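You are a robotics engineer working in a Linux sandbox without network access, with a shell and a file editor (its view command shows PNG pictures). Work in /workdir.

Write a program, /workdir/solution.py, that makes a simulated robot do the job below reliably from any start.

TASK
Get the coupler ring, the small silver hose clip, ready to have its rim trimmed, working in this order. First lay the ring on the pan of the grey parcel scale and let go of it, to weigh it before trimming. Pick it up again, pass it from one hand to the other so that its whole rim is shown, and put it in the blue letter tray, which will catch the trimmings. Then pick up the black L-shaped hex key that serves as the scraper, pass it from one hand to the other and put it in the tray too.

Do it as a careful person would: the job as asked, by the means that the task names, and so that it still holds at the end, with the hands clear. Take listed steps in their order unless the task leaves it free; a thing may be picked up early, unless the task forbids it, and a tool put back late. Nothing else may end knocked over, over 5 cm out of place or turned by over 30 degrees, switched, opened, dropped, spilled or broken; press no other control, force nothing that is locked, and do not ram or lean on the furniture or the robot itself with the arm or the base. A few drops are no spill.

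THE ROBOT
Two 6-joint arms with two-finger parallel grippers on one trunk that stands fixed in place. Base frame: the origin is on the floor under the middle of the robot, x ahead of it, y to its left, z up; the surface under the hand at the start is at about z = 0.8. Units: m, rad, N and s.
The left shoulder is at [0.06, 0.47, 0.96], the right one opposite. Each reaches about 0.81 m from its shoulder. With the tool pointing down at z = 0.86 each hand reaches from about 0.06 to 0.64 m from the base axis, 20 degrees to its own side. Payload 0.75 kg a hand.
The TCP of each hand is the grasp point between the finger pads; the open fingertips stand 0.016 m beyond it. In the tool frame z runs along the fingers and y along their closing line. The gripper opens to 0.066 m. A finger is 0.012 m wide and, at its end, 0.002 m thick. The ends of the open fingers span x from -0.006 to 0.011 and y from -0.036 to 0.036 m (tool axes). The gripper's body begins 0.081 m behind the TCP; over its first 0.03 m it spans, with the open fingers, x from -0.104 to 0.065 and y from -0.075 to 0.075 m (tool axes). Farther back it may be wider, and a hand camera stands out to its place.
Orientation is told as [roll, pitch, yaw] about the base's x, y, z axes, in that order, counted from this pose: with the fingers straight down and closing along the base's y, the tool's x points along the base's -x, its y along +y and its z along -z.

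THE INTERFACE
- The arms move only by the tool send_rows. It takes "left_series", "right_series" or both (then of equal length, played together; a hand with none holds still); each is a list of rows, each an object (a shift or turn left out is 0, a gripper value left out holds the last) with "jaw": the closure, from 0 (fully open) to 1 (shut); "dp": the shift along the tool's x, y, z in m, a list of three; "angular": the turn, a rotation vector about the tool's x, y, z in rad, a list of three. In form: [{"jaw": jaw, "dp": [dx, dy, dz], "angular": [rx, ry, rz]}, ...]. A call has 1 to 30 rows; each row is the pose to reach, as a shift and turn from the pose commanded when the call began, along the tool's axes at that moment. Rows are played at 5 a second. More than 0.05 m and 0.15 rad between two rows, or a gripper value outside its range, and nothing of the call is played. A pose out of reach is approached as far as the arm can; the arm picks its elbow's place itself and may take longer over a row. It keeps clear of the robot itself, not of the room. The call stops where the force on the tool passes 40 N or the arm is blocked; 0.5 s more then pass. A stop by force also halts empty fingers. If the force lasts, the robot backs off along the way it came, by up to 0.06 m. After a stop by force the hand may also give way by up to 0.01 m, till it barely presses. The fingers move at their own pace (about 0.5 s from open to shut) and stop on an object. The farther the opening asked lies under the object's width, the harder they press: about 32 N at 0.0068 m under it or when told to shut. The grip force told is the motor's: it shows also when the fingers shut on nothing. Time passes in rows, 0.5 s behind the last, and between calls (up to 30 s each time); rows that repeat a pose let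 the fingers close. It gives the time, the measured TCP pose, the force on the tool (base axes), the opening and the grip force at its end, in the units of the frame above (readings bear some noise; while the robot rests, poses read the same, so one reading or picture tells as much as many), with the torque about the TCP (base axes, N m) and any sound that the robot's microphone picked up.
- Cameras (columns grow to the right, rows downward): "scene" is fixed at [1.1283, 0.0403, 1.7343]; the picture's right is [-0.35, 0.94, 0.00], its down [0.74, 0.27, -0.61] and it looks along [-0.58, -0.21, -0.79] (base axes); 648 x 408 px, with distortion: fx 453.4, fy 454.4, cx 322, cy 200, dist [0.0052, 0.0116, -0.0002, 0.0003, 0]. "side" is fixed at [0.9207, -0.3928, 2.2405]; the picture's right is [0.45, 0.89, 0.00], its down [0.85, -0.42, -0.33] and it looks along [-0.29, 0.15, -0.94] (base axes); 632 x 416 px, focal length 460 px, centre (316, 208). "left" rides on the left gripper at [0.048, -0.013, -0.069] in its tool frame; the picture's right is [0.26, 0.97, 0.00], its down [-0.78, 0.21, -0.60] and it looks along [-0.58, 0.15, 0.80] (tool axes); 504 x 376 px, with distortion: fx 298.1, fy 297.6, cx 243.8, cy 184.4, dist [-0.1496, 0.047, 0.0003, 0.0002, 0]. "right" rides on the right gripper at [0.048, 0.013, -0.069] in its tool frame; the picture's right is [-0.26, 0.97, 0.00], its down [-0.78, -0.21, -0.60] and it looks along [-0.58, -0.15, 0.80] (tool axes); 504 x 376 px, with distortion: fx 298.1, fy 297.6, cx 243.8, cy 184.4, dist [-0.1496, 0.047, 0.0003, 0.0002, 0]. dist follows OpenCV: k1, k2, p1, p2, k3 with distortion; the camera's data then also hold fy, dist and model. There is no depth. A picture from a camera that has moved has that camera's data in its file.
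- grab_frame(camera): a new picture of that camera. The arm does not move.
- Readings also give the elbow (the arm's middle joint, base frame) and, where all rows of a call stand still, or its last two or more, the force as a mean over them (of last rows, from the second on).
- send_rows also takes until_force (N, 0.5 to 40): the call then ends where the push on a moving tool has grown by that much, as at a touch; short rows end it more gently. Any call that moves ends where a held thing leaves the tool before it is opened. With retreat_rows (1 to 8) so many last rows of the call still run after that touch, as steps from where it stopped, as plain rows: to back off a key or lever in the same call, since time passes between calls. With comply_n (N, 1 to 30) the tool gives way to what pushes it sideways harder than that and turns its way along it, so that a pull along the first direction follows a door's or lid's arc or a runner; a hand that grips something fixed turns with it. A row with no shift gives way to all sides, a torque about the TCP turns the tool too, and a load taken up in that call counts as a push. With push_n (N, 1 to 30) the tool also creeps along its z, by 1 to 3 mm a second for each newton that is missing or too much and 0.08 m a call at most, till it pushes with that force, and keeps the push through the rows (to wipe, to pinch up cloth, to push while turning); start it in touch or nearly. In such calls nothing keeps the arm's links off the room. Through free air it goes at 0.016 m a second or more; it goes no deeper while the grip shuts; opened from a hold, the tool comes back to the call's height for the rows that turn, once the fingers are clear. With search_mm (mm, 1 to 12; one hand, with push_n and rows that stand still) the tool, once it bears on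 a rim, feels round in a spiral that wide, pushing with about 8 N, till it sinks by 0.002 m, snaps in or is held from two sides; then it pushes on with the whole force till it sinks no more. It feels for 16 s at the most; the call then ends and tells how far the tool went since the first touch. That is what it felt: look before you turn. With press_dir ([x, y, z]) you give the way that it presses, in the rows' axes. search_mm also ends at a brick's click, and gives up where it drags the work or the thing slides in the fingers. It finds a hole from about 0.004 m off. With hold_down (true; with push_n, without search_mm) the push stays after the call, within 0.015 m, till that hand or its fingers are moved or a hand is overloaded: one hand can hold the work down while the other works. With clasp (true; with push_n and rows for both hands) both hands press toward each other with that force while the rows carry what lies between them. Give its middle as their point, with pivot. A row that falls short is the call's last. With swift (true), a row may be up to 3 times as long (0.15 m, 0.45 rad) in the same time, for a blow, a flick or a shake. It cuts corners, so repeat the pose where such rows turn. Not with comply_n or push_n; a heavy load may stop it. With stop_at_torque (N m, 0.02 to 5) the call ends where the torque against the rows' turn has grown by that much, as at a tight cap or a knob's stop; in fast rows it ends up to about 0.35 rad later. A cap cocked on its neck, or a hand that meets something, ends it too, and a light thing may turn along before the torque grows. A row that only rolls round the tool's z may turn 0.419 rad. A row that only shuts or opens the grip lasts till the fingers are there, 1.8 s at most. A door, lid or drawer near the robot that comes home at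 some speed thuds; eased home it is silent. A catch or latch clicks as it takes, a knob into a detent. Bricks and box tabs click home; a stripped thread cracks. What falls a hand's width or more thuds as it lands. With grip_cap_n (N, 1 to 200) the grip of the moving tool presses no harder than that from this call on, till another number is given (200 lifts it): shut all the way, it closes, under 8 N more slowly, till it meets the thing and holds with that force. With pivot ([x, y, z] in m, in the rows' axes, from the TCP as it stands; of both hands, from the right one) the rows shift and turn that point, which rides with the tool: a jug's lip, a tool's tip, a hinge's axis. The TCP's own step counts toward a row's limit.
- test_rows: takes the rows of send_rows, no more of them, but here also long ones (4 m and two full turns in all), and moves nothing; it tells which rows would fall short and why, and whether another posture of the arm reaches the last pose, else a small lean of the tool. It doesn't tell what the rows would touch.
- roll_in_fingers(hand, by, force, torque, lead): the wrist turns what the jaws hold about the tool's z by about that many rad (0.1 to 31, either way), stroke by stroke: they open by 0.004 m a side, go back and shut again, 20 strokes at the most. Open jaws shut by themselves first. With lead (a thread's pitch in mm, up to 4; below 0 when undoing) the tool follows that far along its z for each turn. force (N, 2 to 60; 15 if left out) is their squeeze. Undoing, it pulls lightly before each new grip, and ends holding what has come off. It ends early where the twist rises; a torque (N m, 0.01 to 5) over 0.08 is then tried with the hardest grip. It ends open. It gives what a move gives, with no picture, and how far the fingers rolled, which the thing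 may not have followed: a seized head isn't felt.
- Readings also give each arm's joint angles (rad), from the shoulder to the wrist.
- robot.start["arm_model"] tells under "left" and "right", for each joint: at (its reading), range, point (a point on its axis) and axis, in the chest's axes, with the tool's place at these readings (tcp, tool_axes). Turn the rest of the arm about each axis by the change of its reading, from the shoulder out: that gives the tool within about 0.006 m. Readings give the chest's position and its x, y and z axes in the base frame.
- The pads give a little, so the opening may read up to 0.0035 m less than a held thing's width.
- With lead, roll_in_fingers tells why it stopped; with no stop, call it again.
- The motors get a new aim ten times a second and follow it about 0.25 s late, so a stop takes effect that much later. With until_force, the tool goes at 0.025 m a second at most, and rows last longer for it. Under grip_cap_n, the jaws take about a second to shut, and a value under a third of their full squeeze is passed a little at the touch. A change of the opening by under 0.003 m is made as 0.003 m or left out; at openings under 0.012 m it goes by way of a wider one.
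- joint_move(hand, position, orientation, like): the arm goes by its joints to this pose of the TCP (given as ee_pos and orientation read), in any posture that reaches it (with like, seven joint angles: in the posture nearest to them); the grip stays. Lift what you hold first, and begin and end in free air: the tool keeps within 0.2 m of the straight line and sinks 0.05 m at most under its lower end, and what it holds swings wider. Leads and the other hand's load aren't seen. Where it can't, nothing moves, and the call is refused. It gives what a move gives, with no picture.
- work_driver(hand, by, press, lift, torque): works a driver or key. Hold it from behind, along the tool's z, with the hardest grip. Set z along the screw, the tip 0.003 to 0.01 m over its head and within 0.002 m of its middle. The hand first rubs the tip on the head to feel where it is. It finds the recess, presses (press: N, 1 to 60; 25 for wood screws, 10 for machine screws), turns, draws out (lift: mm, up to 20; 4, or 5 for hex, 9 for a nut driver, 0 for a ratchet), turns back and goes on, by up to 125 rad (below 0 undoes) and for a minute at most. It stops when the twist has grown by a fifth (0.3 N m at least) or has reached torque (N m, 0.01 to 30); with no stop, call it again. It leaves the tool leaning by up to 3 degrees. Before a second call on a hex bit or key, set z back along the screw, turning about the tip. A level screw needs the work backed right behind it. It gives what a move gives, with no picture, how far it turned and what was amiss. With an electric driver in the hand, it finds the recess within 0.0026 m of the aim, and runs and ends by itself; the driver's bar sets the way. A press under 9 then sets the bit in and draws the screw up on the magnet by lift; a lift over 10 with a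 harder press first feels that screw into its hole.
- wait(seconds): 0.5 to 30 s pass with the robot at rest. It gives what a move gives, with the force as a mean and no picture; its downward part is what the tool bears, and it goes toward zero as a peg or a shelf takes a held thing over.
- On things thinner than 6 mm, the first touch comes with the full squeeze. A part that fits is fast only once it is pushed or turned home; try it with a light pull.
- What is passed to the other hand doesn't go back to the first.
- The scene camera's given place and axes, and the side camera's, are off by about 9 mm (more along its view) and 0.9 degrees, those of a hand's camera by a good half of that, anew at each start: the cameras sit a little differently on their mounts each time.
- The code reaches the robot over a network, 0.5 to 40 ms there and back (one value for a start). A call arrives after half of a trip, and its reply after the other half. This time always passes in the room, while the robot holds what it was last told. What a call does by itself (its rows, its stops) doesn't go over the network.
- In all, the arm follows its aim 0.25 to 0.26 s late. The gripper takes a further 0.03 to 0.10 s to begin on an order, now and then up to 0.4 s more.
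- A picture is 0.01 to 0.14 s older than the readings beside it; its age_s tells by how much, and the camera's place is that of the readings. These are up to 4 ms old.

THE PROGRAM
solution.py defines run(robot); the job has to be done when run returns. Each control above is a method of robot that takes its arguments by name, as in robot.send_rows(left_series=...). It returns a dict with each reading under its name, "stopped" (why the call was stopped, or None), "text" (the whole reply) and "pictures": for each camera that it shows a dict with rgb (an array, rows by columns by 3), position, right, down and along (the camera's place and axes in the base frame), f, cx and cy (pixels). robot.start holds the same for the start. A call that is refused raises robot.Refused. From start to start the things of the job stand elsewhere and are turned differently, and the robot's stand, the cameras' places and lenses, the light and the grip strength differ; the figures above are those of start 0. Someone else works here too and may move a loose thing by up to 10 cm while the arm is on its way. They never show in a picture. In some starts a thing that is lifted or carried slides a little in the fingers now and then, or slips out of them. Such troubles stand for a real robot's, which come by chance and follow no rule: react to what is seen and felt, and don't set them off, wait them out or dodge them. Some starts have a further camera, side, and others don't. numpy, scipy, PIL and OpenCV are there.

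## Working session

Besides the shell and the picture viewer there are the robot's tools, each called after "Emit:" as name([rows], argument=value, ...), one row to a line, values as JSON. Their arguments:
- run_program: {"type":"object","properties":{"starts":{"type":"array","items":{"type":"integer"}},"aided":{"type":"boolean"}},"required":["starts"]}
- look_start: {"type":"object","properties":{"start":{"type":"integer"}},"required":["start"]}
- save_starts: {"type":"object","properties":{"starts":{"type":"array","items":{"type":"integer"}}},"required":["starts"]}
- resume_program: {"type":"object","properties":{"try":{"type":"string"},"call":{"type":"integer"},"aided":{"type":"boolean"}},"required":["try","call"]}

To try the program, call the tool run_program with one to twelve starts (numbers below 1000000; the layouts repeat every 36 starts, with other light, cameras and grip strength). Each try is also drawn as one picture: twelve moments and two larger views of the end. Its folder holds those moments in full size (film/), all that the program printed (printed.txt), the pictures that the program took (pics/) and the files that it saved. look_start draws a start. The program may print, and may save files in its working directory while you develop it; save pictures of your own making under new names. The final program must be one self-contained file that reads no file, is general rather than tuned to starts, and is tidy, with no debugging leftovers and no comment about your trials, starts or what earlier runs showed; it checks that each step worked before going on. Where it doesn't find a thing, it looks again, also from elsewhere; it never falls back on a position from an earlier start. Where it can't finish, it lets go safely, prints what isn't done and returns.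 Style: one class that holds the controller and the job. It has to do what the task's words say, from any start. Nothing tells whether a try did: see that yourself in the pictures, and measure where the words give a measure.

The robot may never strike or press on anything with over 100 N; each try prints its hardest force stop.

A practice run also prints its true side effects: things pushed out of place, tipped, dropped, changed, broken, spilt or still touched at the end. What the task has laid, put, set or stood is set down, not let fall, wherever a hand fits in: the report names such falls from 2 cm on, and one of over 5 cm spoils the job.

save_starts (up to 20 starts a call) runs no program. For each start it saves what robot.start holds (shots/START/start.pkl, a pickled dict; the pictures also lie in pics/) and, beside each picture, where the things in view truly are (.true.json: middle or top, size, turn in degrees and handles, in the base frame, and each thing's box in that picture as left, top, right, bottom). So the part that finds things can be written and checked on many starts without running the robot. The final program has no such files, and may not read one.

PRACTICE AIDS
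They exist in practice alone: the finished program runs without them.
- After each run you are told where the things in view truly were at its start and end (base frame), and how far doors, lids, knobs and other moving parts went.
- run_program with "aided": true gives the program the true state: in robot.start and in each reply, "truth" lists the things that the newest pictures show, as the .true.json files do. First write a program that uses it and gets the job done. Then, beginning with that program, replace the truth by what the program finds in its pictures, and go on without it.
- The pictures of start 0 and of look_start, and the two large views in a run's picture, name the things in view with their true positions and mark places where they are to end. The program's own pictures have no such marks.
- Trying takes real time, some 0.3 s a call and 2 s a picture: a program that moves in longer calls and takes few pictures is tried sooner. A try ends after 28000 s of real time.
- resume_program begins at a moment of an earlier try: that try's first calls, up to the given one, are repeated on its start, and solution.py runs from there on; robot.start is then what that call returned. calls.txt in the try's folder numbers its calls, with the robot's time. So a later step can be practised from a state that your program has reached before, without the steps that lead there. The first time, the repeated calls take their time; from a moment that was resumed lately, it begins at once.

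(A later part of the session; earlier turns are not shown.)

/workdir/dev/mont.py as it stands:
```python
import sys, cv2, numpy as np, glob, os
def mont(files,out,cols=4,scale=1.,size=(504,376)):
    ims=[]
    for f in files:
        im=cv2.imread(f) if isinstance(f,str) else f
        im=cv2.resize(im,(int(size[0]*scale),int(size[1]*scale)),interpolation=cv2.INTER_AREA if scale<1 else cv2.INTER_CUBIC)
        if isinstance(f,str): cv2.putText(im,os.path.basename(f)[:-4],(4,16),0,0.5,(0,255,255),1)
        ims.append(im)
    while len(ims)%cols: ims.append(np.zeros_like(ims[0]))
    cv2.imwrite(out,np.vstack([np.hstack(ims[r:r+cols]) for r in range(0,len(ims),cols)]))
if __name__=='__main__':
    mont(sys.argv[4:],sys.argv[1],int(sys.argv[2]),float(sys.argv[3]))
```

```bash
cd /workdir; sed -n 1,420p src/e_job.py
```

```text
# ---------------------------------------------------------------- the controller and the job

class RingAndKeyJob:
    """Drives the two arms through the job. A step that goes wrong raises RuntimeError and is tried again."""

    def __init__(self, robot):
        self.robot = robot
        self.ring, self.key, self.scale, self.tray = describe_things()
        self.tool, self.opening, self.upward_force, self.mount = {}, {}, {}, {}
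        self.read(robot.start)
        self.aim = dict(self.tool)
        self.lag = {hand: JOINT_LAG.copy() for hand in HANDS}
        self.held = dict.fromkeys(HANDS)
        self.in_hand = dict.fromkeys(HANDS)
        self.camera_on_tool = {hand: np.linalg.inv(self.tool[hand]) @ make_view(robot.start["pictures"][hand]).pose
                               for hand in HANDS}
        self.scene_error = np.zeros(3)

    # ---- the job

    def run(self):
        steps = [("getting ready", self.get_ready),
                 ("weighing the ring", self.weigh_ring),
                 ("passing the ring and putting it in the tray", lambda: self.deliver(self.ring)),
                 ("passing the key and putting it in the tray", lambda: self.deliver(self.key)),
                 ("checking the tray", self.check_tray)]
        while steps and self.attempt(*steps[0]):
            print("Done:", steps.pop(0)[0])
        self.attempt("clearing the hands", self.clear_hands)
        if steps:
            print("Not done:", "; ".join(name for name, _ in steps))

    def attempt(self, name, step):
        for number in range(ATTEMPTS):
            try:
                if number:
                    self.recover(afresh=number % 3 == 0)
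                step()
                return True
            except (RuntimeError, self.robot.Refused) as trouble:
                print(f"Trouble in {name}: {trouble}")
            if max(self.ring.searches, self.key.searches) >= SEARCHES:
                break
        return False

    def get_ready(self):
        for hand in HANDS:
            self.take_aim(hand)
            self.calibrate(hand)
        scene = make_view(self.robot.start["pictures"]["scene"])
        self.first_sight(self.scale, scene, [0.42, 0.0], (0.2, 0.5))
        self.first_sight(self.tray, scene, [0.65, 0.0], (0.25, 0.45))
        self.survey(self.nearest_hand(self.tray.pose[:3, 3]), self.tray)
        self.survey(OTHER[self.tray.surveyor], self.scale)
        for thing in (self.ring, self.key):
            thing.pose = self.scene_guesses(scene, thing)[0]

    def weigh_ring(self):
        ring = self.ring
        hand = self.holder(ring)
        if hand is None:
            self.find(ring)
            giver = OTHER[min(HANDS, key=lambda h: self.plan_place(h, ring, self.tray).cost)]
            plans = {h: self.plan_place(h, ring, self.scale) for h in HANDS}
            hand = min(HANDS, key=lambda h: plans[h].cost + min(self.plan_grip(h, ring).cost, TOO_COSTLY)
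                       + (h != giver) * 0.7 * TOO_COSTLY)
            self.survey(hand, self.scale)
            self.fetch(hand, ring, tilt=min(self.plan_place(hand, ring, self.scale).tilt, 0.6))
        self.put(hand, ring, self.scale)
        self.read(self.robot.wait(seconds=3))

    def deliver(self, thing):
        if self.holder(thing) is None:
            self.find(thing)
            if thing.receiver and self.plan_grip(thing.receiver, thing).cost < TOO_COSTLY:
                self.pick_up(thing.receiver, thing)
            elif thing.receiver and self.lies_in(thing, self.tray):
                return
            else:
                receiver = min(HANDS, key=lambda h: 2 * self.plan_place(h, thing, self.tray).cost
                               + min(self.plan_grip(OTHER[h], thing, for_passing=True).cost, TOO_COSTLY))
                self.survey(receiver, self.tray)
                thing.receiver = None
                self.fetch(OTHER[receiver], thing, for_passing=True)
        if self.holder(thing) != thing.receiver:
            self.hand_over(self.holder(thing), thing)
        self.put(thing.receiver, thing, self.tray)

    def check_tray(self):
        for thing in (self.ring, self.key):
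            if self.holder(thing) is None:
                self.find(thing)
            if self.holder(thing) or not self.lies_in(thing, self.tray):
                self.deliver(thing)

    def recover(self, afresh):
        """After trouble the hands draw back; to begin afresh, they also lay down what they hold."""
        for hand in HANDS:
            if self.held[hand] is None:
                self.set_opening(hand, min(self.opening[hand] + 0.016, FULL_OPENING))
                self.withdraw(hand)
        for hand in HANDS:
            if self.held[hand]:
                self.withdraw(hand)
                if afresh:
                    self.set_aside(hand, self.held[hand], hand)

    def clear_hands(self):
        for hand in HANDS:
            if self.held[hand]:
                self.set_aside(hand, self.held[hand], hand)
            self.park(hand)

    # ---- picking up, passing and setting down

    def fetch(self, hand, thing, tilt=0.0, for_passing=False):
        """Gets the thing into the hand; where it lies awkwardly for that, it is first laid better."""
        if self.plan_grip(hand, thing, for_passing).cost > TOO_COSTLY:
            mover = min(HANDS, key=lambda h: self.plan_grip(h, thing).cost + (h != hand) * TOO_COSTLY / 2)
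            self.pick_up(mover, thing)
            self.set_aside(mover, thing, hand)
            self.find(thing)
        self.pick_up(hand, thing, tilt, for_passing)

    def pick_up(self, hand, thing, tilt=0.0, for_passing=False):
        self.make_room(hand)
        plan = self.plan_grip(hand, thing, for_passing, tilt)
        standoffs = [0.1, 0.04, 0.014]
        for _ in range(8):
            if plan.cost > 3 * TOO_COSTLY:
                raise RuntimeError(f"the {hand} hand can't get at the {thing.name}")
            if not standoffs:
                break
            standoff = standoffs[0]
            self.set_opening(hand, FULL_OPENING if standoff > 0.02 else thing.opening)
            back = plan.pose @ pose_of([0.25 * standoff, 0, 0])
            self.move(hand, shifted(back, standoff * (UP - 0.6 * plan.pose[:3, 2] * [1, 1, 0])), 0.005 + 0.05 * standoff)
            self.look_closer(hand, thing, standoff)
            before, plan = plan, self.plan_grip(hand, thing, for_passing, tilt, plan.pose if standoff < 0.1 else None)
            if angle_between(before.pose, plan.pose) > 0.25 and standoff < 0.1:
                standoffs = [0.04, 0.014]
            elif distance(before.pose, plan.pose) < 0.004 + 0.4 * standoff:
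                standoffs.pop(0)
        else:
            raise RuntimeError(f"the {hand} hand doesn't settle over the {thing.name}")
        self.touch_down(hand, plan.pose, 0.012, -0.001)
        if self.tool[hand][2, 3] > plan.pose[2, 3] + 0.011:
            raise RuntimeError(f"the {hand} hand met something above the {thing.name}")
        self.grasp(hand, thing, np.linalg.inv(plan.pose) @ thing.pose)
        if plan.pose[0, 3] < CARRY_X - 0.02:
            # Things are carried over the table and not along its edge.
            self.move(hand, shifted(plan.pose, 0.045 * UP), 0.015)
            self.move(hand, pose_of([CARRY_X, plan.pose[1, 3], CARRY_Z], plan.pose[:3, :3]), 0.02)
        self.withdraw(hand)
        self.look_at_hold(hand)

    def tip_over(self, ring):
        """Pushes a ring that stands on its edge over with the fingertips, the way that has most room."""
        middle, axis = self.lying(ring, ring.pose)[:3, 3], unit(ring.pose[:3, 2] * [1, 1, 0])
        options = []
        for hand, way in product(HANDS, (axis, -axis)):
            turns = grid(span(np.pi, np.pi / 8), span(0.45, 0.15))
            rotations = np.array([tool_rotation(yaw_of(way) + turned, tilt) for turned, tilt in turns])
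            starts = pose_of(middle - 0.045 * way + 0.018 * UP - rotations @ [PAD_MIDDLE, 0, TIP_Z], rotations)
            costs = 4 * np.sin(turns[:, 0]) ** 2 + (turns[:, 1] / 0.3) ** 2 + strain(hand, shifted(starts, 0.07 * way))
            plan = self.best_plan(hand, ring, starts, costs, middle[2] - ring.height / 2, 0.016)
            room = min(beside for beside, top in self.obstacles(middle + 0.03 * way, ring) if top > middle[2] - 0.003)
            options.append((plan.cost + min(excess(0.05 - room, 0.01), 20), hand, way, plan.pose))
        cost, hand, way, start = min(options, key=lambda option: option[0])
        if cost < 3 * TOO_COSTLY:
            self.make_room(hand)
            self.set_opening(hand, 0.016)
            for goal in (shifted(start, 0.07 * UP), start, shifted(start, 0.07 * way)):
                self.move(hand, goal, 0.006)
            self.withdraw(hand)
            ring.pose, ring.laid = self.lying(ring, shifted(ring.pose, 0.025 * way)), False

    def hand_over(self, giver, thing):
        receiver = OTHER[giver]
        pitch = np.clip(self.plan_place(receiver, thing, self.tray).tilt, 0.2, 0.4)
        self.set_opening(receiver, FULL_OPENING)
        self.make_room(giver)
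        for _ in range(3):
            offered, grip = self.plan_meeting(giver, thing, pitch)
            self.move(giver, offered, 0.015)
            if self.look_at_hold(giver) < 0.2:
                break
        seen = self.tool[giver] @ self.in_hand[giver]
        self.move(receiver, seen @ grip @ pose_of([0.02, 0, -0.13]), 0.03)
        swing, roll = (0.2, 0.0) if thing is self.ring else (0.0, KEY_ROLL)
        seen = self.watch(receiver, seen, grip @ pose_of([0.02, 0, -0.085]), 0.04, swing, 4 * roll)
        if thing is self.key:
            # How the key is pitched in the fingers shows only from aside.
            asides = [pose_of(rotation=turn(x=angle)) @ grip @ pose_of([0.02, 0, -0.075]) for angle in (-0.45, 0.45)]
            aside = min(asides, key=lambda stance: 100 * (seen @ stance)[0, 3] + strain(receiver, seen @ stance))
            seen = self.watch(receiver, seen, aside, 0.018, 0.4, roll, (0.06, 0.15, 0.015))
        seen = self.watch(receiver, seen, grip @ pose_of([0, 0, -0.04]), 0.018, swing, roll)
        for _ in range(3):
            seen = self.watch(receiver, seen, grip, 0.008, swing, 0.0)
            if distance(seen @ grip, self.tool[receiver]) < 0.003:
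                break
        self.grasp(receiver, thing, np.linalg.inv(self.tool[receiver]) @ seen)
        self.held[giver], thing.receiver = None, receiver
        self.set_opening(giver, FULL_OPENING)
        self.withdraw(giver)
        self.park(giver)

    def put(self, hand, thing, box):
        """Sets the held thing down on the scale or in the tray and sees that it lies there."""
        self.make_room(hand)
        self.track(box)
        self.set_down(hand, thing, box)
        meant = to_base(thing.pose, thing.middle)
        box_pose = self.measure(self.find(thing), box)
        if not self.lies_in(thing, box, box_pose):
            if box_pose is not None and np.linalg.norm(meant - to_base(thing.pose, thing.middle)) < 0.04:
                box.pose = shifted(box.pose, (box_pose[:3, 3] - box.pose[:3, 3] + meant - to_base(thing.pose, thing.middle)) * [1, 1, 0])
            raise RuntimeError(f"the {thing.name} hasn't come to lie in its place at the {box.name}")

    def set_aside(self, hand, thing, for_hand):
        self.make_room(hand)
        self.set_down(hand, thing, None, for_hand)

    def set_down(self, hand, thing, box, for_hand=None):
        for _ in range(3):
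            plan = self.plan_place(hand, thing, box, for_hand)
            if plan.cost > 3 * TOO_COSTLY:
                raise RuntimeError(f"the {hand} hand can't reach a place for the {thing.name}")
            self.move(hand, shifted(plan.pose, 0.09 * UP), 0.02)
            if self.look_at_hold(hand) < 0.15:
                break
        self.touch_down(hand, plan.pose, 0.025, 0.005)
        if self.tool[hand][2, 3] > plan.pose[2, 3] + 0.019:
            raise RuntimeError(f"the {hand} hand met something on its way down")
        self.held[hand], thing.laid = None, True
        thing.pose = self.lying(thing, self.tool[hand] @ self.in_hand[hand])
        self.set_opening(hand, min(self.opening[hand] + 0.016, FULL_OPENING))
        self.withdraw(hand)

    def grasp(self, hand, thing, in_hand):
        for _ in range(3):
            if self.set_opening(hand, 0.0):
                break
        if not thing.widths[0] < self.opening[hand] < thing.widths[1]:
            raise RuntimeError(f"the {hand} hand shut to {self.opening[hand]:.4f} m, so not on the {thing.name}")
        self.held[hand], self.in_hand[hand], thing.laid, thing.roll = thing, in_hand, False, 0.0

    def holder(self, thing):
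        return next((hand for hand in HANDS if self.held[hand] is thing), None)

    def check_hold(self, hand):
        thing = self.held[hand]
        if thing and self.opening[hand] < thing.widths[0] * 0.8:
            self.held[hand], thing.pose = None, self.lying(thing, self.tool[hand] @ self.in_hand[hand])
            self.read(self.robot.wait(seconds=2))
            raise RuntimeError(f"the {thing.name} slipped out of the {hand} hand")

    # ---- planning

    def nearest_hand(self, point):
        return min(HANDS, key=lambda hand: np.linalg.norm(point - SHOULDER[hand]))

    def surface_at(self, points):
        height = np.full(np.shape(points)[:-1], TABLE_Z)
        for box in (self.scale, self.tray):
            height = np.where(beyond(box.pose, box.size[:2] / 2, points) < 0, TABLE_Z + box.floor, height)
        return height

    def lying(self, thing, pose):
        """The pose that the thing takes when it lies flat below this one."""
        pose = levelled(pose, to_base(pose, thing.middle))
        return shifted(pose, (self.surface_at(to_base(pose, thing.middle)) + thing.height / 2 - pose[2, 3]) * UP)

    def lies_in(self, thing, box, box_pose=None):
        inner = (box.pose if box_pose is None else box_pose) @ box.middle
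        return beyond(inner, box.inner, to_base(thing.pose, thing.middle)) < -0.015

    def obstacles(self, points, apart_from):
        """For all that stands up from the table: how far the points are beside it, and its top."""
        yield points[..., 0] - PLATE_EDGE, PLATE_Z
        yield beyond(self.scale.pose, SCALE_SIZE[:2] / 2, points), TABLE_Z + SCALE_SIZE[2]
        yield np.abs(beyond(self.tray.pose, TRAY_SIZE[:2] / 2 - 0.003, points)) - 0.003, TABLE_Z + TRAY_SIZE[2]
        for thing in (self.ring, self.key):
            if thing is not apart_from and thing.pose is not None and self.holder(thing) is None:
                body = to_base(self.lying(thing, thing.pose), thing.body)
                yield cKDTree(body[:, :2]).query(points[..., :2])[0] - 0.003, body[:, 2].max()

    def best_plan(self, hand, thing, poses, costs, floors, opening, load=np.zeros((0, 3))):
        """The cheapest tool pose over surfaces at these heights, with the arm's strain and all that is in the way."""
        costs = costs + strain(hand, poses)
        kept = np.argsort(costs)[:6000]
        poses, costs, floors = poses[kept], costs[kept], np.broadcast_to(floors, costs.shape)[kept]
        points, laid = to_base(poses, np.vstack([BODY_POINTS, finger_points(opening)])), to_base(poses, load)
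        laid[..., 2] = floors[:, None]
        points = np.concatenate([points, laid], axis=1)
        gap = points[:, :len(BODY_POINTS), 2].min(1) - floors + 0.004
        for beside, top in self.obstacles(points, thing):
            gap = np.where(top > floors + 0.003, np.minimum(gap, np.maximum(beside, points[..., 2] - top).min(1)), gap)
        costs = costs + excess(0.025 - gap, 0.008) + excess(0.006 - gap, 0.0015)
        pose = poses[costs.argmin()]
        return SimpleNamespace(pose=pose, cost=costs.min(), tilt=np.arcsin(-pose[2, 0]))

    def plan_grip(self, hand, thing, for_passing=False, tilt=0.0, like=None):
        """The best grip on a lying thing; like is a tool pose whose turn should be kept."""
        lying = self.lying(thing, thing.pose)
        poses, costs = ring_grips(lying) if thing is self.ring else key_grips(lying, for_passing)
        costs = costs + excess(tilt + np.arcsin(poses[:, 2, 0]), 0.1) * (tilt > 0)
        if like is not None:
            costs = costs + np.minimum(15 * angle_between(poses, like), 5) + 50 * np.linalg.norm(poses[:, :2, 3] - like[:2, 3], axis=1)
        plan = self.best_plan(hand, thing, poses, costs, lying[2, 3] - thing.height / 2, thing.opening)
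        plan.pose = shifted(plan.pose, (to_base(thing.pose, thing.pivot) - to_base(lying, thing.pivot)))
        return plan

    def plan_place(self, hand, thing, box, for_hand=None):
        """The best tool pose for setting a thing down on a box or, with no box, anywhere handy for for_hand.

        For a thing that the hand doesn't hold yet, it takes a grip at whatever tilt suits the place.
        """
        if box:
            step = 0.008 if box is self.scale else 0.012
            spots = to_base(box.pose @ box.middle, grid(span(box.inner[0], step), span(box.inner[1], step), [0.0]))
        else:
            spots = grid(np.arange(0.25, 0.55, 0.025), span(0.4, 0.025), [0.0])
        reach = np.linalg.norm((spots - SHOULDER[hand])[:, :2], axis=1)
        spots = spots[reach < max(reach.min() + 0.1, 0.63)]
        spots[:, 2] = self.surface_at(spots)
        heading = yaw_of(spots.mean(0) - SHOULDER[hand])
        steepest = 0.95 if box is self.scale else 0.65
        reserved = self.key_place() if box is self.tray and self.held[hand] is thing is self.ring else None
        poses, costs, floors = [], [], []
        for turned, tilt in product(span(2.4, 0.2), np.arange(-0.35, steepest, 0.07)):
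            rotation = tool_rotation(heading + turned, tilt)
            in_hand = self.in_hand[hand] if self.held[hand] is thing else self.likely_hold(thing, tilt)
            load = to_base(in_hand, thing.body)
            slant = np.arccos(min(abs((rotation @ in_hand[:3, 2])[2]), 1.0))
            if slant > 0.6 and self.held[hand] is thing and abs(tilt) > 0.04:
                continue
            lowest = (np.vstack([load, finger_points(0.004)[:4]]) @ rotation.T)[:, 2].min()
            tools = pose_of(spots - rotation @ [PAD_MIDDLE, 0, TIP_Z] * [1, 1, 0] - lowest * UP, rotation)
            body = to_base(tools, load)
            cost = (tilt / 0.35) ** 2 + 0.1 * turned ** 2 + min((slant / 0.2) ** 2, 10)
            if box:
                outside = beyond(box.pose @ box.middle, box.inner, body).max(1)
                cost = cost + excess(outside + 0.04, 0.018) + excess(outside + 0.002, 0.002)
                if reserved is not None:
                    cost = cost + np.minimum(excess(0.03 - reserved.query(body[..., :2])[0].min(1), 0.008), 15)
            else:
                ground = self.surface_at(body + 0.5 * (body - body.mean(1, keepdims=True)))
                away = np.linalg.norm((to_base(tools, [to_base(in_hand, thing.pivot)])[:, 0] - SHOULDER[for_hand])[:, :2], axis=1)
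                cost = (cost + 100 * (np.ptp(ground, axis=1) > 0) + 100 * (beyond(self.tray.pose, TRAY_SIZE[:2] / 2, spots) < 0.05)
                        + 4 * (spots[:, 2] > TABLE_Z) + excess(away - 0.56, 0.02) + excess(0.26 - body[..., 0].min(1), 0.01)
                        + 5 * np.linalg.norm(spots[:, :2] - self.tool[hand][:2, 3], axis=1))
            poses.append(tools), costs.append(cost), floors.append(spots[:, 2])
        load = to_base(self.in_hand[hand], thing.body) if self.held[hand] is thing else np.zeros((0, 3))
        return self.best_plan(hand, thing, np.concatenate(poses), np.concatenate(costs), np.concatenate(floors),
                              thing.widths[1] + 0.008, load)

    def key_place(self):
        """The part of the tray that the key and the fingers that bring it will take up."""
        plan = min((self.plan_place(hand, self.key, self.tray) for hand in HANDS), key=lambda plan: plan.cost)
        points = np.vstack([to_base(self.likely_hold(self.key, plan.tilt), self.key.body), finger_points(self.key.opening)[:8]])
        return cKDTree(to_base(plan.pose, points)[:, :2])

    def likely_hold(self, thing, tilt):
        """Where a thing will lie in a hand that takes it square, pitched by this tilt."""
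        return np.linalg.inv(self.taking_pose(thing, np.eye(4), taking_grips(thing)[0], tilt))

    def taking_pose(self, thing, pose, taking, pitch):
        """The receiving tool's pose for one of the taking grips, pitched about its closing line."""
        on_housing = thing is self.ring and housing_angle(np.eye(4), taking[:3, 1]) < 30
        depth = 0.0065 if thing is self.ring else 0.0085
        return (pose @ pose_of([0.003 * on_housing, 0, 0]) @ taking @ pose_of(rotation=turn(y=-pitch))
                @ pose_of([-PAD_MIDDLE, 0, depth - TIP_Z]))

    def plan_meeting(self, giver, thing, pitch):
        """The giver's pose for the hand-over, and the grip that the receiver is to take."""
        receiver, options = OTHER[giver], []
        for taking in taking_grips(thing):
            in_giver = self.in_hand[giver] @ taking
            crossing = np.degrees(np.arccos(min(abs(in_giver[1, 1]), 1.0)))
            if in_giver[2, 2] > 0:
                continue
            cost = 0.0
            if thing is self.ring:
                cost = (np.interp(housing_angle(np.eye(4), taking[:3, 1]), [0, 15, 45, 58], [3, 6, 6, 0])
                        + excess(75 - crossing, 12) + excess(58 - crossing, 3))
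            for yaw in span(0.5, 0.25):
                square = turn(z=SIDE[giver] * np.pi / 2 + yaw) @ turn(y=np.pi / 2) @ turn(z=np.pi)
                pose = pose_of(MEETING_POINT, square) @ np.linalg.inv(taking)
                offered = pose @ np.linalg.inv(self.in_hand[giver])
                roll = joints_for(giver, offered)[5] - joints_for(giver, self.tool[giver])[5]
                options.append((cost + strain(giver, offered) + strain(receiver, self.taking_pose(thing, pose, taking, pitch))
                                + 4 * yaw ** 2 + 0.1 * abs(roll) + excess(0.3 - to_base(offered, BODY_POINTS)[:, 0].min(), 0.05),
                                offered, self.taking_pose(thing, np.eye(4), taking, pitch)))
        return min(options, key=lambda option: option[0])[1:]

    # ---- looking

    def look(self, camera):
        picture = self.robot.grab_frame(camera=camera)["pictures"][camera]
        if camera not in HANDS:
            return make_view(picture)
        self.tool[camera] = make_view(picture).pose @ np.linalg.inv(self.camera_on_tool[camera])
        view = make_view(picture, self.mount[camera])
        mask_fingers(view, self.tool[camera], self.opening[camera])
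        return view

    def calibrate(self, hand):
        """Finds how the hand's camera sits on its mount from where it shows the fingers."""
        self.set_opening(hand, FULL_OPENING)
        for _ in range(3):
            picture = self.robot.grab_frame(camera=hand)["pictures"][hand]
            fit = camera_mount(picture, make_view(picture).pose @ np.linalg.inv(self.camera_on_tool[hand]), self.opening[hand])
            if fit.support > 0.7:
                self.mount[hand] = fit.mount
                return
            self.drive(hand, shifted(self.tool[hand], [0.03, SIDE[hand] * 0.04, 0.0]))
        raise RuntimeError(f"the {hand} camera doesn't show the fingers clearly")
```

```bash
cd /workdir; sed -n 420,760p src/e_job.py
```

```text
    def first_sight(self, box, scene, centre, half):
        """Finds the scale or the tray in the scene camera's picture, if need be with the arms drawn aside."""
        for _ in range(2):
            fit = find_box(scene, box, centre, half)
            fit = find_box(scene, box, fit.pose[:2, 3], (0.1, 0.1))
            if fit.support > 0.45:
                box.pose = box.in_scene = self.standing(box, scene, fit.pose)
                return
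            for hand in HANDS:
                self.drive(hand, self.parking_pose(hand))
            scene = self.look("scene")
        raise RuntimeError(f"the {box.name} isn't to be seen")

    def standing(self, box, view, pose):
        pose = display_behind(view, pose) if box is self.scale else pose
        return pose_of([*pose[:2, 3], TABLE_Z], turn(z=yaw_of(pose[:3, 0])))

    def track(self, box):
        """Follows the scale or the tray with the scene camera, in case it has been moved."""
        scene = self.look("scene")
        stayed = fit_outline(scene, box.outline, box.in_scene, [0.002] * 3 + [0.01] * 3, (3, 2), box.signed, box.image(scene))
        if stayed.support < 0.6:
            fit = find_box(scene, box, box.in_scene[:2, 3], (0.14, 0.14))
            if fit.support > max(stayed.support + 0.15, 0.5):
                now = self.standing(box, scene, fit.pose)
                box.pose, box.in_scene = shifted(now, box.pose[:3, 3] - box.in_scene[:3, 3]), now
                box.surveyor = None

    def measure(self, view, box):
        """The pose of the scale or the tray in a hand camera's view, or None if it isn't clear."""
        fit = find_box(view, box, box.pose[:2, 3], (0.085, 0.085), yaw_of(box.pose[:3, 0]) + span(0.12, 0.04), 0.04)
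        return fit.pose if fit.support > 0.55 and fit.shown > 0.3 else None

    def survey(self, hand, box):
        """Measures the place of the scale or the tray with the camera of the hand that is to work there."""
        if box.surveyor == hand:
            return
        self.make_room(hand)
        self.set_opening(hand, FULL_OPENING)
        heading = yaw_of(box.pose[:3, 3] - SHOULDER[hand])
        for turned in (0.0, 0.5, -0.5):
            ahead = turn(z=heading + turned)[:, 0]
            self.move(hand, pose_of(box.pose[:3, 3] - ahead * box.size[0] * 0.55 + 0.22 * UP, tool_rotation(heading + turned)), 0.02)
            pose = self.measure(self.look(hand), box)
            if pose is not None:
                # The hand isn't turned quite as it reads; the box itself shows by how much.
                place = self.tool[hand][:3, 3] + box.pose[:3, :3] @ -to_local(pose, self.tool[hand][:3, 3])
                box.pose, box.surveyor = pose_of([*place[:2], TABLE_Z], box.pose[:3, :3]), hand
                self.scene_error = box.pose[:3, 3] - box.in_scene[:3, 3]
                return
            self.track(box)
        raise RuntimeError(f"the {hand} hand's camera doesn't find the {box.name}")

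    def scene_guesses(self, scene, thing):
        """Where the scene camera makes out the thing, the likeliest place first."""
        plane = pose_of([0.5, 0.0, TABLE_Z + thing.height / 2])
        poses = [shifted(pose, self.scene_error) for pose, _ in thing.finders[0](scene, plane, (0.38, 0.62), 12)]
        return [pose for pose in poses if to_base(pose, thing.middle)[0] > PLATE_EDGE] or poses

    def search_spots(self, thing):
        """Where to look for a thing, and from where: at its last place, where the scene camera sees it, all over."""
        last = to_base(thing.pose, thing.middle)
        yield from product([last], SLANTS)
        for hand in HANDS:
            self.park(hand)
        for box in (self.scale, self.tray):
            self.track(box)
        slant = SLANTS[thing.searches % len(SLANTS)]
        for pose in self.scene_guesses(self.look("scene"), thing)[:3]:
            yield to_base(pose, thing.middle), slant
        for spot in sorted(grid([0.25, 0.4, 0.55, 0.7], span(0.4, 0.2), [TABLE_Z]), key=lambda s: np.linalg.norm(s - last)):
            yield spot, slant

    def find(self, thing):
        """Finds a thing with a hand's camera and sees that it lies flat; gives the view that shows it."""
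        fit = self.search(thing)
        for _ in range(2):
            if abs(thing.pose[2, 2]) < 0.7:
                self.tip_over(thing)
                fit = self.search(thing)
        return fit.view

    def search(self, thing):
        """A faint sight is looked at once more, and is taken only if the whole search shows nothing better."""
        visited, doubtful = [], []
        for spot, slant in self.search_spots(thing):
            for _ in range(2):
                visited.append(spot)
                fit = self.sight(self.look_down(spot, slant), thing, spot)
                if fit.quality > thing.sure:
                    thing.pose, thing.searches = fit.pose, 0
                    return fit
                if fit.quality > thing.faint and near(fit.place, [spot]):
                    doubtful.append(fit)
                if fit.quality < thing.faint or near(fit.place, visited):
                    break
                spot = fit.place
        thing.searches += 1
        if not doubtful:
            raise RuntimeError(f"the {thing.name} isn't to be seen")
        fit = max(doubtful, key=lambda fit: fit.quality * 0.6 ** near(fit.place, thing.doubted))
        thing.pose, thing.laid = fit.pose, False
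        thing.doubted.append(fit.place)
        return fit

    def look_down(self, spot, slant):
        """A view of a spot by the hand whose camera best gets to the slant asked for."""
        spot, options = np.r_[spot[:2], self.surface_at(spot)], []
        in_tray = beyond(self.tray.pose, TRAY_INNER_HALF, spot) < 0
        for hand, (height, cost) in product(HANDS, ((0.24, 0), (0.31, 2))):
            heading, camera = yaw_of(spot - SHOULDER[hand]), self.camera_on_tool[hand][:3, 3]
            rotations = np.array([tool_rotation(heading + turned, tilt) for turned, tilt in grid(span(2.4, 0.3), span(0.75, 0.15))])
            eyes = spot - rotations @ [-0.37 * height, 0, height]
            poses = pose_of(eyes - rotations @ camera, rotations)
            costs = (cost + strain(hand, poses) + excess(np.linalg.norm(unit(eyes - spot)[:, :2] - slant, axis=1), 0.25)
                     + in_tray * excess(beyond(self.tray.pose, TRAY_INNER_HALF, eyes), 0.02)
                     + excess(0.16 - to_base(poses, BODY_POINTS)[..., 0].min(1), 0.02)
                     + angle_between(poses, self.tool[hand]) + 5 * distance(self.tool[hand], pose_of(spot)))
            options.append((costs.min(), hand, poses[costs.argmin()]))
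        _, hand, pose = min(options, key=lambda option: option[0])
        self.make_room(hand)
        self.withdraw(hand)
        self.set_opening(hand, FULL_OPENING)
        self.move(hand, pose, 0.03)
        return self.look(hand)

    def sight(self, view, thing, spot):
        """The best fit of a thing on the table, the scale or in the tray about a spot; where it was laid counts double."""
        floors = [TABLE_Z] + [TABLE_Z + self.scale.floor] * int(beyond(self.scale.pose, SCALE_SIZE[:2] / 2, spot) < 0.03)
        planes, fits = [pose_of([*spot[:2], floor + thing.height / 2]) for floor in floors], []
        for finder in thing.finders:
            flat = finder is thing.finders[0]
            spread = [0.01, 0.01, 0.008] + [0.03 if flat else 0.12] * 2 + [0.1]
            for pose, score in (found for plane in planes for found in finder(view, plane, (0.2, 0.2), 4)):
                fit = fit_outline(view, thing.outline, pose, spread, (4, 2, 2), thing.signed)
                fit.view, fit.place = view, to_base(fit.pose, thing.middle)
                fit.quality = all_round(view, fit) if thing is self.ring else score * fit.support * fit.shown
                fit.quality *= 1 + flat * thing.laid * near(fit.place, [to_base(thing.pose, thing.middle)])
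                fit.quality *= fit.place[0] > PLATE_EDGE - 0.015
                fits.append(fit)
            fit = max(fits, key=lambda fit: fit.quality)
            if fit.quality > thing.sure:
                break
        if thing is self.ring:
            fit.pose = housing_turn(view, fit.pose)
        return fit

    def look_closer(self, hand, thing, standoff):
        """Measures a lying thing anew from a hand that hovers over it."""
        view = self.look(hand)
        lying = self.lying(thing, thing.pose)
        expected = shifted(lying, to_base(thing.pose, thing.pivot) - to_base(lying, thing.pivot))
        if thing is self.key or standoff > 0.05:
            expected[2, 3] = lying[2, 3]
        fit = refit(view, thing, [expected], 0.006 + 0.38 * standoff, (0.04, 0.04, 0.1))
        if fit.support < thing.borne_out - 0.07 * (standoff < 0.05) or fit.shown < 0.25:
            raise RuntimeError(f"the {thing.name} is no longer where it was")
        thing.pose = housing_turn(view, fit.pose, 0.02) if thing is self.ring else fit.pose

    def swung(self, hand, pose, most):
        """Poses of a held thing that may have swung about the line between the pads, the given one first."""
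        pads = np.linalg.inv(self.in_hand[hand]) @ pose_of([PAD_MIDDLE, 0, TIP_Z - 0.005])
        return [pose @ pads @ pose_of(rotation=turn(y=angle)) @ np.linalg.inv(pads) for angle in nearest_first(most, 0.2)]

    def look_at_hold(self, hand):
        """Measures how the ring lies in the hand, and tells how far it has turned there.

        The key, black before black fingers, can only be measured by the other hand.
        """
        if self.held[hand] is not self.ring:
            return 0.0
        ring, before, view = self.ring, self.in_hand[hand], self.look(hand)
        fit = refit(view, ring, self.swung(hand, self.tool[hand] @ before, 1.4), 0.009, (0.06, 0.06, 0.06))
        if fit.support > ring.borne_out + 0.09 and fit.shown > 0.25:
            self.in_hand[hand] = np.linalg.inv(self.tool[hand]) @ housing_turn(view, fit.pose, 0.05)
        return angle_between(before, self.in_hand[hand])

    def watch(self, receiver, seen, stance, slack, swing, roll, tilts=None):
        """Moves the receiver to a stance, given in the frame of the offered thing, and measures the thing from there.

        The thing may have swung about the pads and rolled about its x axis; the roll is kept apart from its pose.
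        """
        giver = OTHER[receiver]
        thing = self.held[giver]
        if np.abs(joints_for(receiver, seen @ stance) - joints_for(receiver, self.tool[receiver])).max() > 2:
            raise RuntimeError(f"the {receiver} arm would have to swing round to get at the {thing.name}")
        self.move(receiver, seen @ stance, 0.3 * slack)
        view = self.look(receiver)
        image = thin_lines(view, to_base(seen, thing.middle)) if thing is self.key else None
        options = list(product(thing.roll + nearest_first(roll, KEY_ROLL), self.swung(giver, seen, swing)))
        guesses = [pose @ pose_of(rotation=turn(x=angle)) for angle, pose in options]
        fit = refit(view, thing, guesses, slack, tilts or thing.tilts, image)
        if fit.support < thing.borne_out:
            raise RuntimeError(f"the {receiver} hand doesn't see the {thing.name} in the other hand")
        thing.roll = options[fit.choice][0]
        return fit.pose @ pose_of(rotation=turn(x=-thing.roll))

    # ---- moving

    def read(self, reply):
        for hand in HANDS:
            rotation = Rotation.from_euler("xyz", reply[f"{hand}_orientation"]).as_matrix() @ FINGERS_DOWN
            self.tool[hand] = pose_of(reply[f"{hand}_ee_pos"], rotation)
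            self.opening[hand] = reply[f"{hand}_gripper_width"]
            self.upward_force[hand] = reply[f"{hand}_wrist_force"][2]

    def take_aim(self, hand):
        """Sets the commanded pose to the measured one, so that rows start from a known pose."""
        aim = self.tool[hand]
        angles = Rotation.from_matrix(aim[:3, :3] @ FINGERS_DOWN).as_euler("xyz")
        self.aim[hand] = aim
        self.read(self.robot.joint_move(hand=hand, position=aim[:3, 3].tolist(), orientation=angles.tolist()))

    def play(self, hand, aims, **row_extras):
        """Sends tool aims as rows, and tells whether all were played in full."""
        for first in range(0, len(aims), 20):
            steps = np.linalg.inv(self.aim[hand]) @ np.array(aims[first:first + 20])
            rows = [dict(dp=step[:3, 3].tolist(), angular=rotation_vector(step[:3, :3]).tolist(), **row_extras) for step in steps]
            reply = self.robot.send_rows(**{f"{hand}_series": rows})
            self.read(reply)
            self.aim[hand] = self.aim[hand] @ steps[-1]
            cut_short = reply["stopped"] or "out of reach" in reply["text"]
            if cut_short:
                self.take_aim(hand)
            for holder in HANDS:
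                self.check_hold(holder)
            if cut_short:
                return False
        return True

    def set_opening(self, hand, opening):
        if opening and abs(opening - self.opening[hand]) < 0.002:
            return True
        return self.play(hand, [self.aim[hand]], jaw=float(1 - opening / FULL_OPENING))

    def drive(self, hand, goal):
        """One move to the goal, with each joint's aim leading it by the lag that it showed last."""
        path, lag = self.clear_path(hand, goal), self.lag[hand]
        rising, moving = path[-1] > path[-12], np.ptp(path, axis=0) > 0.002
        lead = np.where(np.gradient(path, axis=0) > 0, lag[0], lag[1])
        lead[-6:] = np.where(rising, lag[0], lag[1])
        aims = rows_along(self.aim[hand], [pose_for(hand, joints) for joints in
                                           np.minimum(path + np.where(moving, lead, lag.mean(0)), JOINT_TOPS)])
        played = self.play(hand, aims + aims[-1:])
        if played and np.linalg.norm(wrist_vector(hand, self.tool[hand])) < 0.595:
            joints = joints_for(hand, self.tool[hand])
            went = joints - path[0]
            one_way = np.ptp(path, axis=0) < np.abs(path[-1] - path[0]) + 0.001
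            rose = np.where(one_way & (np.abs(went) > 0.002), went > 0, rising)
            telling = moving & (one_way | (np.abs(path[-1] - path[-12]) > 0.005))
            lag += 0.7 * (joints_for(hand, self.aim[hand]) - joints - lag) * (telling & [rose, ~rose])
            lag[:] = np.clip(lag, JOINT_LAG - LAG_SPREAD, JOINT_LAG + LAG_SPREAD)
        return played

    def move(self, hand, goal, tolerance):
        """Goes to the goal, or as near as the arm reaches, over all that is in the way."""
        goal = pulled_in(hand, goal)
        for _ in range(4):
            if distance(self.tool[hand], goal) < tolerance and angle_between(self.tool[hand], goal) < 0.015 + 5 * tolerance:
                return
            if not self.drive(hand, goal) and distance(self.tool[hand], goal) > tolerance + 0.01:
                # In an arm that is nearly straight, the joints' friction alone reads as a great force.
                if np.linalg.norm(wrist_vector(hand, self.tool[hand])) < 0.57:
                    raise RuntimeError(f"the {hand} arm was stopped on its way")

    def clear_path(self, hand, goal):
        """The joint path to a goal, arched where the hand would pass close over something."""
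        path = joint_path(hand, self.tool[hand], goal)
        if distance(self.tool[hand], goal) < 0.08 and angle_between(self.tool[hand], goal) < 0.35:
            return path
        poses = np.array([pose_for(hand, joints) for joints in path])
        load = [to_base(self.in_hand[hand], self.held[hand].body)] if self.held[hand] else []
        points = to_base(poses, np.vstack([BODY_POINTS, finger_points(self.opening[hand])] + load))
        short = TABLE_Z + 0.03 - points[..., 2].min(1)
        for beside, top in self.obstacles(points, None):
            short = np.maximum(short, np.where(beside < 0.03, top + 0.025 - points[..., 2], -1).max(1))
        arch = np.sin(np.linspace(0, np.pi, len(path)))
        lift = np.clip((short / np.maximum(arch, 0.3))[6:-6].max(), 0, 0.08)
        return np.array([joints_for(hand, pulled_in(hand, shifted(pose, lift * up * UP))) for pose, up in zip(poses, arch)]) if lift else path

    def touch_down(self, hand, goal, start, ease):
        """Lowers the hand from a height over the goal till it no longer follows its aim, and eases off."""
        self.drive(hand, pulled_in(hand, shifted(goal, start * UP)))
        joints = joints_for(hand, self.aim[hand])
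        joints[1] = joints_for(hand, self.tool[hand])[1] + min(self.lag[hand][1, 1], 0.01)
        aim, pressed, free_force = pose_for(hand, joints), 0.0, np.inf
        while True:
            tool = self.tool[hand]
            if tool[2, 3] < goal[2, 3] - 0.025:
                raise RuntimeError(f"the {hand} hand found no surface")
            gain = 0.6 if pressed < 0.003 else 0.0
            aside = (pulled_in(hand, shifted(goal, (tool - goal)[2, 3] * UP)) - tool)[:3, 3]
            aim = pulled_in(hand, pose_of(aim[:3, 3] + gain * aside - DOWN_STEP * UP,
                                          turn(*gain * rotation_vector(goal[:3, :3] @ tool[:3, :3].T)) @ aim[:3, :3]), 0.6045)
            if not self.play(hand, rows_along(self.aim[hand], [aim])):
                aim = self.aim[hand]
            sunk = tool[2, 3] - self.tool[hand][2, 3]
            if sunk > 0.6 * DOWN_STEP and sunk > pressed / 2:
                pressed, free_force = 0.0, self.upward_force[hand]
                continue
            pressed += DOWN_STEP - sunk
            enough = 0.009 if self.tool[hand][2, 3] < goal[2, 3] + 0.008 else 0.02
            if pressed > enough or (pressed > 0.005 and self.upward_force[hand] > min(free_force + 7, 22)):
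                break
        self.play(hand, [shifted(self.aim[hand], (pressed + ease) * UP)])

    def withdraw(self, hand):
        """Draws the hand away from what it worked at: up from the table, or back from the other hand."""
        tool = self.tool[hand]
        if tool[2, 2] > -0.55:
            self.move(hand, tool @ pose_of([0, 0, -0.07]), 0.02)
        elif tool[2, 3] < 0.91:
            self.move(hand, pulled_in(hand, pose_of([*tool[:2, 3], CARRY_Z], tool[:3, :3]), 0.585), 0.015)

    def parking_pose(self, hand):
        return pose_of([0.25, SIDE[hand] * 0.44, 1.03], tool_rotation(-SIDE[hand] * 0.2))

    def park(self, hand):
        self.withdraw(hand) if self.tool[hand][2, 3] < 0.91 else None
        self.move(hand, self.parking_pose(hand), 0.04)

    def make_room(self, hand):
        self.park(OTHER[hand])


def run(robot):
    RingAndKeyJob(robot).run()
```

```bash
cd /workdir; cat src/d_grips.py; cat dev/z_debug.py; cat dev/lib.py
```

```text
# ---------------------------------------------------------------- things and grips

def describe_things():
    """The ring, the key, the scale and the tray; their poses are filled in as they are seen."""
    ring = SimpleNamespace(
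        name="ring", outline=ring_outline, finders=(ring_candidates, tumbled_ring_candidates), signed=False,
        sure=0.41, faint=0.2, borne_out=0.41,
        middle=np.zeros(3), pivot=np.zeros(3), height=RING_HEIGHT, widths=(0.036, 0.053), opening=FULL_OPENING,
        tilts=(0.07, 0.07, 0.1), turns=[0.0],
        body=np.vstack([RING_RIMS[::2], [[0, 0, 0], [0.028, 0.014, 0], [0.028, -0.008, 0]]]),
        pose=None, receiver=None, laid=False, roll=0.0, doubted=[], searches=0)
    key = SimpleNamespace(
        name="key", outline=key_outline, finders=(key_candidates,), signed=True, sure=0.42, faint=0.11, borne_out=0.43,
        middle=np.array([0.055, 0.008, 0]), pivot=np.array([KEY_GIVER_AT, 0, 0]), height=KEY_THICK,
        widths=(0.002, 0.009), opening=0.024, tilts=(0.06, 0.02, 0.1), turns=span(0.1, 0.05),
        body=np.vstack([key_axis(0.008)[first::2] + (first - 0.5) * KEY_THICK * UP for first in (0, 1)]),
        pose=None, receiver=None, laid=False, roll=0.0, doubted=[], searches=0)
    scale = SimpleNamespace(name="scale", outline=scale_outline, image=lambda view: view.light, signed=False,
                            size=SCALE_SIZE, middle=pose_of(PAN_MIDDLE), inner=PAN_HALF, floor=SCALE_SIZE[2], pose=None, surveyor=None)
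    tray = SimpleNamespace(name="tray", outline=tray_outline, image=not_blue, signed=True,
                           size=TRAY_SIZE, middle=np.eye(4), inner=TRAY_INNER_HALF, floor=TRAY_FLOOR, pose=None, surveyor=None)
    return ring, key, scale, tray


def standing_grip(point, height, rotation):
    """The tool pose with its pads about a point at this height over a surface, and its tips on that surface."""
    slope = np.abs(rotation[2])
    depth = max((height - (PAD_X[1] - PAD_X[0]) / 2 * slope[0]) / slope[2], 0.0)
    return pose_of(point - rotation @ [PAD_MIDDLE, 0, TIP_Z - depth], rotation)


def housing_angle(ring, closing):
    return np.degrees(np.arccos(np.clip(np.abs(closing @ ring[:3, 0]), 0, 1)))


def ring_grips(ring):
    """Grips across the ring with their costs; the best leave the housing just clear, so a second hand fits too."""
    grips, costs = [], []
    for heading, tilt in product(np.radians(np.arange(0, 360, 8)), np.radians(np.arange(-25, 55, 5))):
        grips.append(standing_grip(ring[:3, 3], RING_HEIGHT / 2, tool_rotation(heading, tilt)))
        costs.append(np.interp(housing_angle(ring, grips[-1][:3, 1]), [0, 15, 45, 58, 64, 90], [4, 6, 6, 0, 0, 1.5])
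                     + (tilt / 0.35) ** 2 + 0.3 * (tilt < 0))
    return np.array(grips), np.array(costs)


def key_grips(key, for_passing):
    """Grips on the key with their costs; for passing, only those at its straight end."""
    places = [([KEY_GIVER_AT, 0, 0], 0)]
    if not for_passing:
        places += [([x, 0, 0], 0) for x in (0.035, 0.055, 0.072)] + [([KEY_LONG, 0.023, 0], 1)]
    grips, costs = [], []
    for (point, axis), back, tilt, lean in product(places, (0, np.pi), span(0.44, 0.088), span(0.26, 0.087)):
        rotation = tool_rotation(yaw_of(key[:3, axis]) + back, tilt, lean)
        grips.append(standing_grip(to_base(key, point), KEY_THICK / 2, rotation))
        # A key that points back at the giver would hang before that hand, black on black.
        drawback = excess(-key[:3, 0] @ rotation[:, 2] - 0.08, 0.025) if for_passing else 20 * abs(point[0] - 0.055)
        costs.append((tilt / 0.25) ** 2 + (lean / 0.12) ** 2 + 2.5 * (back > 0) + drawback)
    return np.array(grips), np.array(costs)


def taking_grips(thing):
    """The receiving hand's grips in the thing's frame, square to its plane and from either side of it."""
    if thing.name == "key":
        return [pose_of([KEY_RECEIVER_AT, 0, 0], turn(z=np.pi) @ turn(x=flip)) for flip in (0, np.pi)]
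    return [pose_of(rotation=turn(z=roll) @ turn(x=flip)) for roll in np.radians(np.arange(0, 360, 4)) for flip in (0, np.pi)]



# ======== dev only ========
import pickle, time, os
np.set_printoptions(precision=4, suppress=True, linewidth=200)
LOG = []; VIEWS = []
import builtins
def print(*a):
    builtins.print(*a, file=open('dbg.txt', 'a'))
    if str(a[0]).startswith(('Trouble', 'Not done')): builtins.print(SPY.n, *a)
class Spy:
    def __init__(s, r): s.r = r; s.start = r.start; s.Refused = r.Refused; s.n = 0; s.truth = r.start.get('truth'); s.clock = 0
    def __getattr__(s, name):
        def f(**kw):
            r = getattr(s.r, name)(**kw); s.n += 1
            s.truth = r.get('truth', s.truth); s.clock = r.get('clock', s.clock)
            t = r['text']
            if r.get('stopped') or (name != 'grab_frame' and not t.startswith('clock')) or 'heard' in t:
                print('   !! call', s.n, name, r.get('stopped'), '|', t[:t.find('clock:')][:250].replace('\n', ' '), [l for l in t.split('\n') if 'heard' in l])
            LOG.append((s.n, name, kw, {k: v for k, v in r.items() if k not in ('pictures', 'text')}))
            return r
        return f
def _draw(v, pose, ol, text):
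    im = np.ascontiguousarray(np.uint8(v.rgb[..., ::-1])); im[v.free == 0] = im[v.free == 0] // 2 + np.uint8([30, 0, 30])
    for p in outline_pixels(v, pose, ol)[1]:
        if np.abs(p).max() < 3000: cv2.circle(im, tuple(np.int32(np.round(p))), 1, (0, 255, 0), -1)
    cv2.line(im, *[tuple(np.int32(np.clip(q, -3000, 3000))) for q in project(v, to_base(pose, [[0, 0, 0], [.012, 0, 0]]))], (0, 0, 255), 1)
    cv2.putText(im, text, (4, 368), 0, .55, (0, 255, 255), 2); cv2.imwrite('ov_%03d.jpg' % SPY.n, im)
def _rec(kind, view, what, fit, **kw):
    VIEWS.append(dict(cam=dict(focal=view.focal, centre=view.centre, dist=view.dist), n=SPY.n, kind=kind, what=what.name, pose=view.pose, rgb=np.uint8(view.rgb), free=view.free > 0, fit=fit.pose, support=fit.support, tool=dict(JOB.tool), truth=SPY.truth, **kw))
_refit, _find_box = refit, find_box
def refit(view, thing, guesses, slack, tilts, image=None):
    import sys
    fit = _refit(view, thing, guesses, slack, tilts, image); expected = guesses[0]
    d = (to_base(fit.pose, thing.pivot) - to_base(expected, thing.pivot)) * 1e3
    P = housing_turn(view, fit.pose, .02) if thing.name == 'ring' else fit.pose
    print('  [%d] %s %s sup %.2f shown %.2f moved %s rot %s hturn %.0f' % (SPY.n, sys._getframe(1).f_code.co_name, thing.name, fit.support, fit.shown, d.round(1), np.degrees(rotation_vector(expected[:3, :3].T @ fit.pose[:3, :3])).round(0), np.degrees(yaw_of(expected[:3, :3].T @ P[:3, 0]))))
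    _draw(view, P, thing.outline, '%d %.2f' % (SPY.n, fit.support)); _rec('refit', view, thing, fit, expected=expected, guesses=guesses, slack=slack, tilts=tilts)
    return fit
def find_box(view, box, *a):
    fit = _find_box(view, box, *a)
    print('  [%d] box %s sup %.2f shown %.2f at %s tilt %.1f' % (SPY.n, box.name, fit.support, fit.shown, fit.pose[:3, 3].round(3), np.degrees(np.arccos(fit.pose[2, 2]))))
    _draw(view, fit.pose, box.outline, '%d %.2f' % (SPY.n, fit.support)); _rec('box', view, box, fit, args=a)
    return fit
def _wrap(name, after=None):
    f = getattr(RingAndKeyJob, name)
    def g(self, *a, **k):
        if not after: print('[%d] t%.0f %s %s' % (SPY.n, SPY.clock, name, ' '.join(getattr(x, 'name', x) for x in a if isinstance(x, str) or hasattr(x, 'name'))))
        r = f(self, *a, **k)
        if after: after(self, r, *a)
        return r
    setattr(RingAndKeyJob, name, g)
for _n in ('pick_up', 'hand_over', 'put', 'set_aside', 'find', 'survey', 'recover', 'tip_over'): _wrap(_n)
def _sight(self, fit, view, thing, spot):
    print('  [%d] sight %s q %.2f sup %.2f shown %.2f at %s off %s' % (SPY.n, thing.name, fit.quality, fit.support, fit.shown, to_base(fit.pose, thing.middle).round(3), ((to_base(fit.pose, thing.middle) - spot) * 1e3).round(0)))
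    _draw(view, fit.pose, thing.outline, '%d q%.2f' % (SPY.n, fit.quality)); _rec('sight', view, thing, fit, spot=spot)
_wrap('sight', _sight)
def _touch(self, r, hand, goal, *a):
    print('  [%d] touched, off goal mm %s tilt %.0f' % (SPY.n, ((self.tool[hand] - goal)[:3, 3] * 1e3).round(1), np.degrees(np.arccos(min(1, -goal[2, 2])))))
_wrap('touch_down', _touch)
_wrap('grasp', lambda self, r, hand, thing, ih: print('  [%d] grasp w %.4f in hand %s' % (SPY.n, self.opening[hand], (ih[:3, 3] * 1e3).round(1))))
_wrap('survey', lambda self, r, hand, box: print('    box now', box.pose[:2, 3].round(3)))
def _pp(self, plan, hand, thing, *a):
    if self.held[hand] is thing: print('  place cost %.1f tilt %.0f at %s' % (plan.cost, np.degrees(plan.tilt), plan.pose[:3, 3].round(3)))
_wrap('plan_place', _pp)
_mv = RingAndKeyJob.move
def _move(self, hand, goal, tol):
    n = SPY.n; _mv(self, hand, goal, tol); e = distance(self.tool[hand], pulled_in(hand, goal))
    if e > tol: print('    (move took %d calls, left %.1f mm of %.1f)' % (SPY.n - n, e * 1e3, tol * 1e3))
RingAndKeyJob.move = _move
def run(robot):
    global SPY, JOB
    SPY = Spy(robot); JOB = RingAndKeyJob(SPY); t = time.process_time()
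    try: JOB.run()
    finally:
        print('calls', SPY.n, 'cpu', round(time.process_time() - t), 'lag', {h: (JOB.lag[h] * 1e3).round(0).tolist() for h in HANDS})
        pickle.dump(LOG, open('log.pkl', 'wb')); pickle.dump(VIEWS, open('views.pkl', 'wb'))
import sys, pickle, json, glob, time, os
os.chdir('/workdir'); sys.path.insert(0,'/workdir/dev')
from mont import mont
exec(''.join(open(f).read() for f in sorted(glob.glob('/workdir/src/[a-y]_*.py'))))
np.set_printoptions(precision=4,suppress=True,linewidth=170)
def start(i): return pickle.load(open(f'/workdir/shots/{i}/start.pkl','rb'))
def truths(i):
    T={}
    for f in glob.glob(f'/workdir/shots/{i}/pics/*.true.json'):
        for t in json.load(open(f))['things']: T[t['name']]=t
    return T
def tool_of(r,h): return pose_of(r[h+'_ee_pos'],Rotation.from_euler('xyz',r[h+'_orientation']).as_matrix()@FINGERS_DOWN)
def bgr(v): return np.ascontiguousarray(np.uint8(v.rgb[...,::-1]))
def draw(v,items,z=2,mask=True):
    im=bgr(v)
    if mask: im[v.free==0]=im[v.free==0]//2+np.uint8([40,0,40])
    im=cv2.resize(im,None,fx=z,fy=z,interpolation=cv2.INTER_CUBIC)
    for pose,ol,col in items:
        _,px,n=outline_pixels(v,pose,ol)
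        for p in px:
            if np.abs(p).max()<3000: cv2.circle(im,tuple(np.int32(np.round((p+.5)*z-.5))),1,col,-1)
    return im
def views(run): return pickle.load(open(f'/workdir/runs/{run}/views.pkl','rb'))
def view_of(d,run=None):
    rgb=np.float32(d['rgb']); hand=rgb.shape[1]==504
    i=int(run.split('start')[1]) if run else 0
    c=d.get('cam') or (lambda p:dict(focal=np.array([p['f'],p.get('fy',p['f'])]),centre=np.array([p['cx'],p['cy']]),dist=p.get('dist',(0,0))))(start(i%36)['pictures']['left' if hand else 'scene'])
    return SimpleNamespace(rgb=rgb,light=(rgb.max(2)+rgb.mean(2))/2,free=np.float32(d['free']),pose=d['pose'],**c)
def crop(im,v,pt,z,r=110):
    c=np.int32(project(v,pt)*z); im=cv2.copyMakeBorder(im,r*z,r*z,r*z,r*z,0); c=np.clip(c,0,[504*z,376*z])
    return im[c[1]:c[1]+2*r*z,c[0]:c[0]+2*r*z]
```

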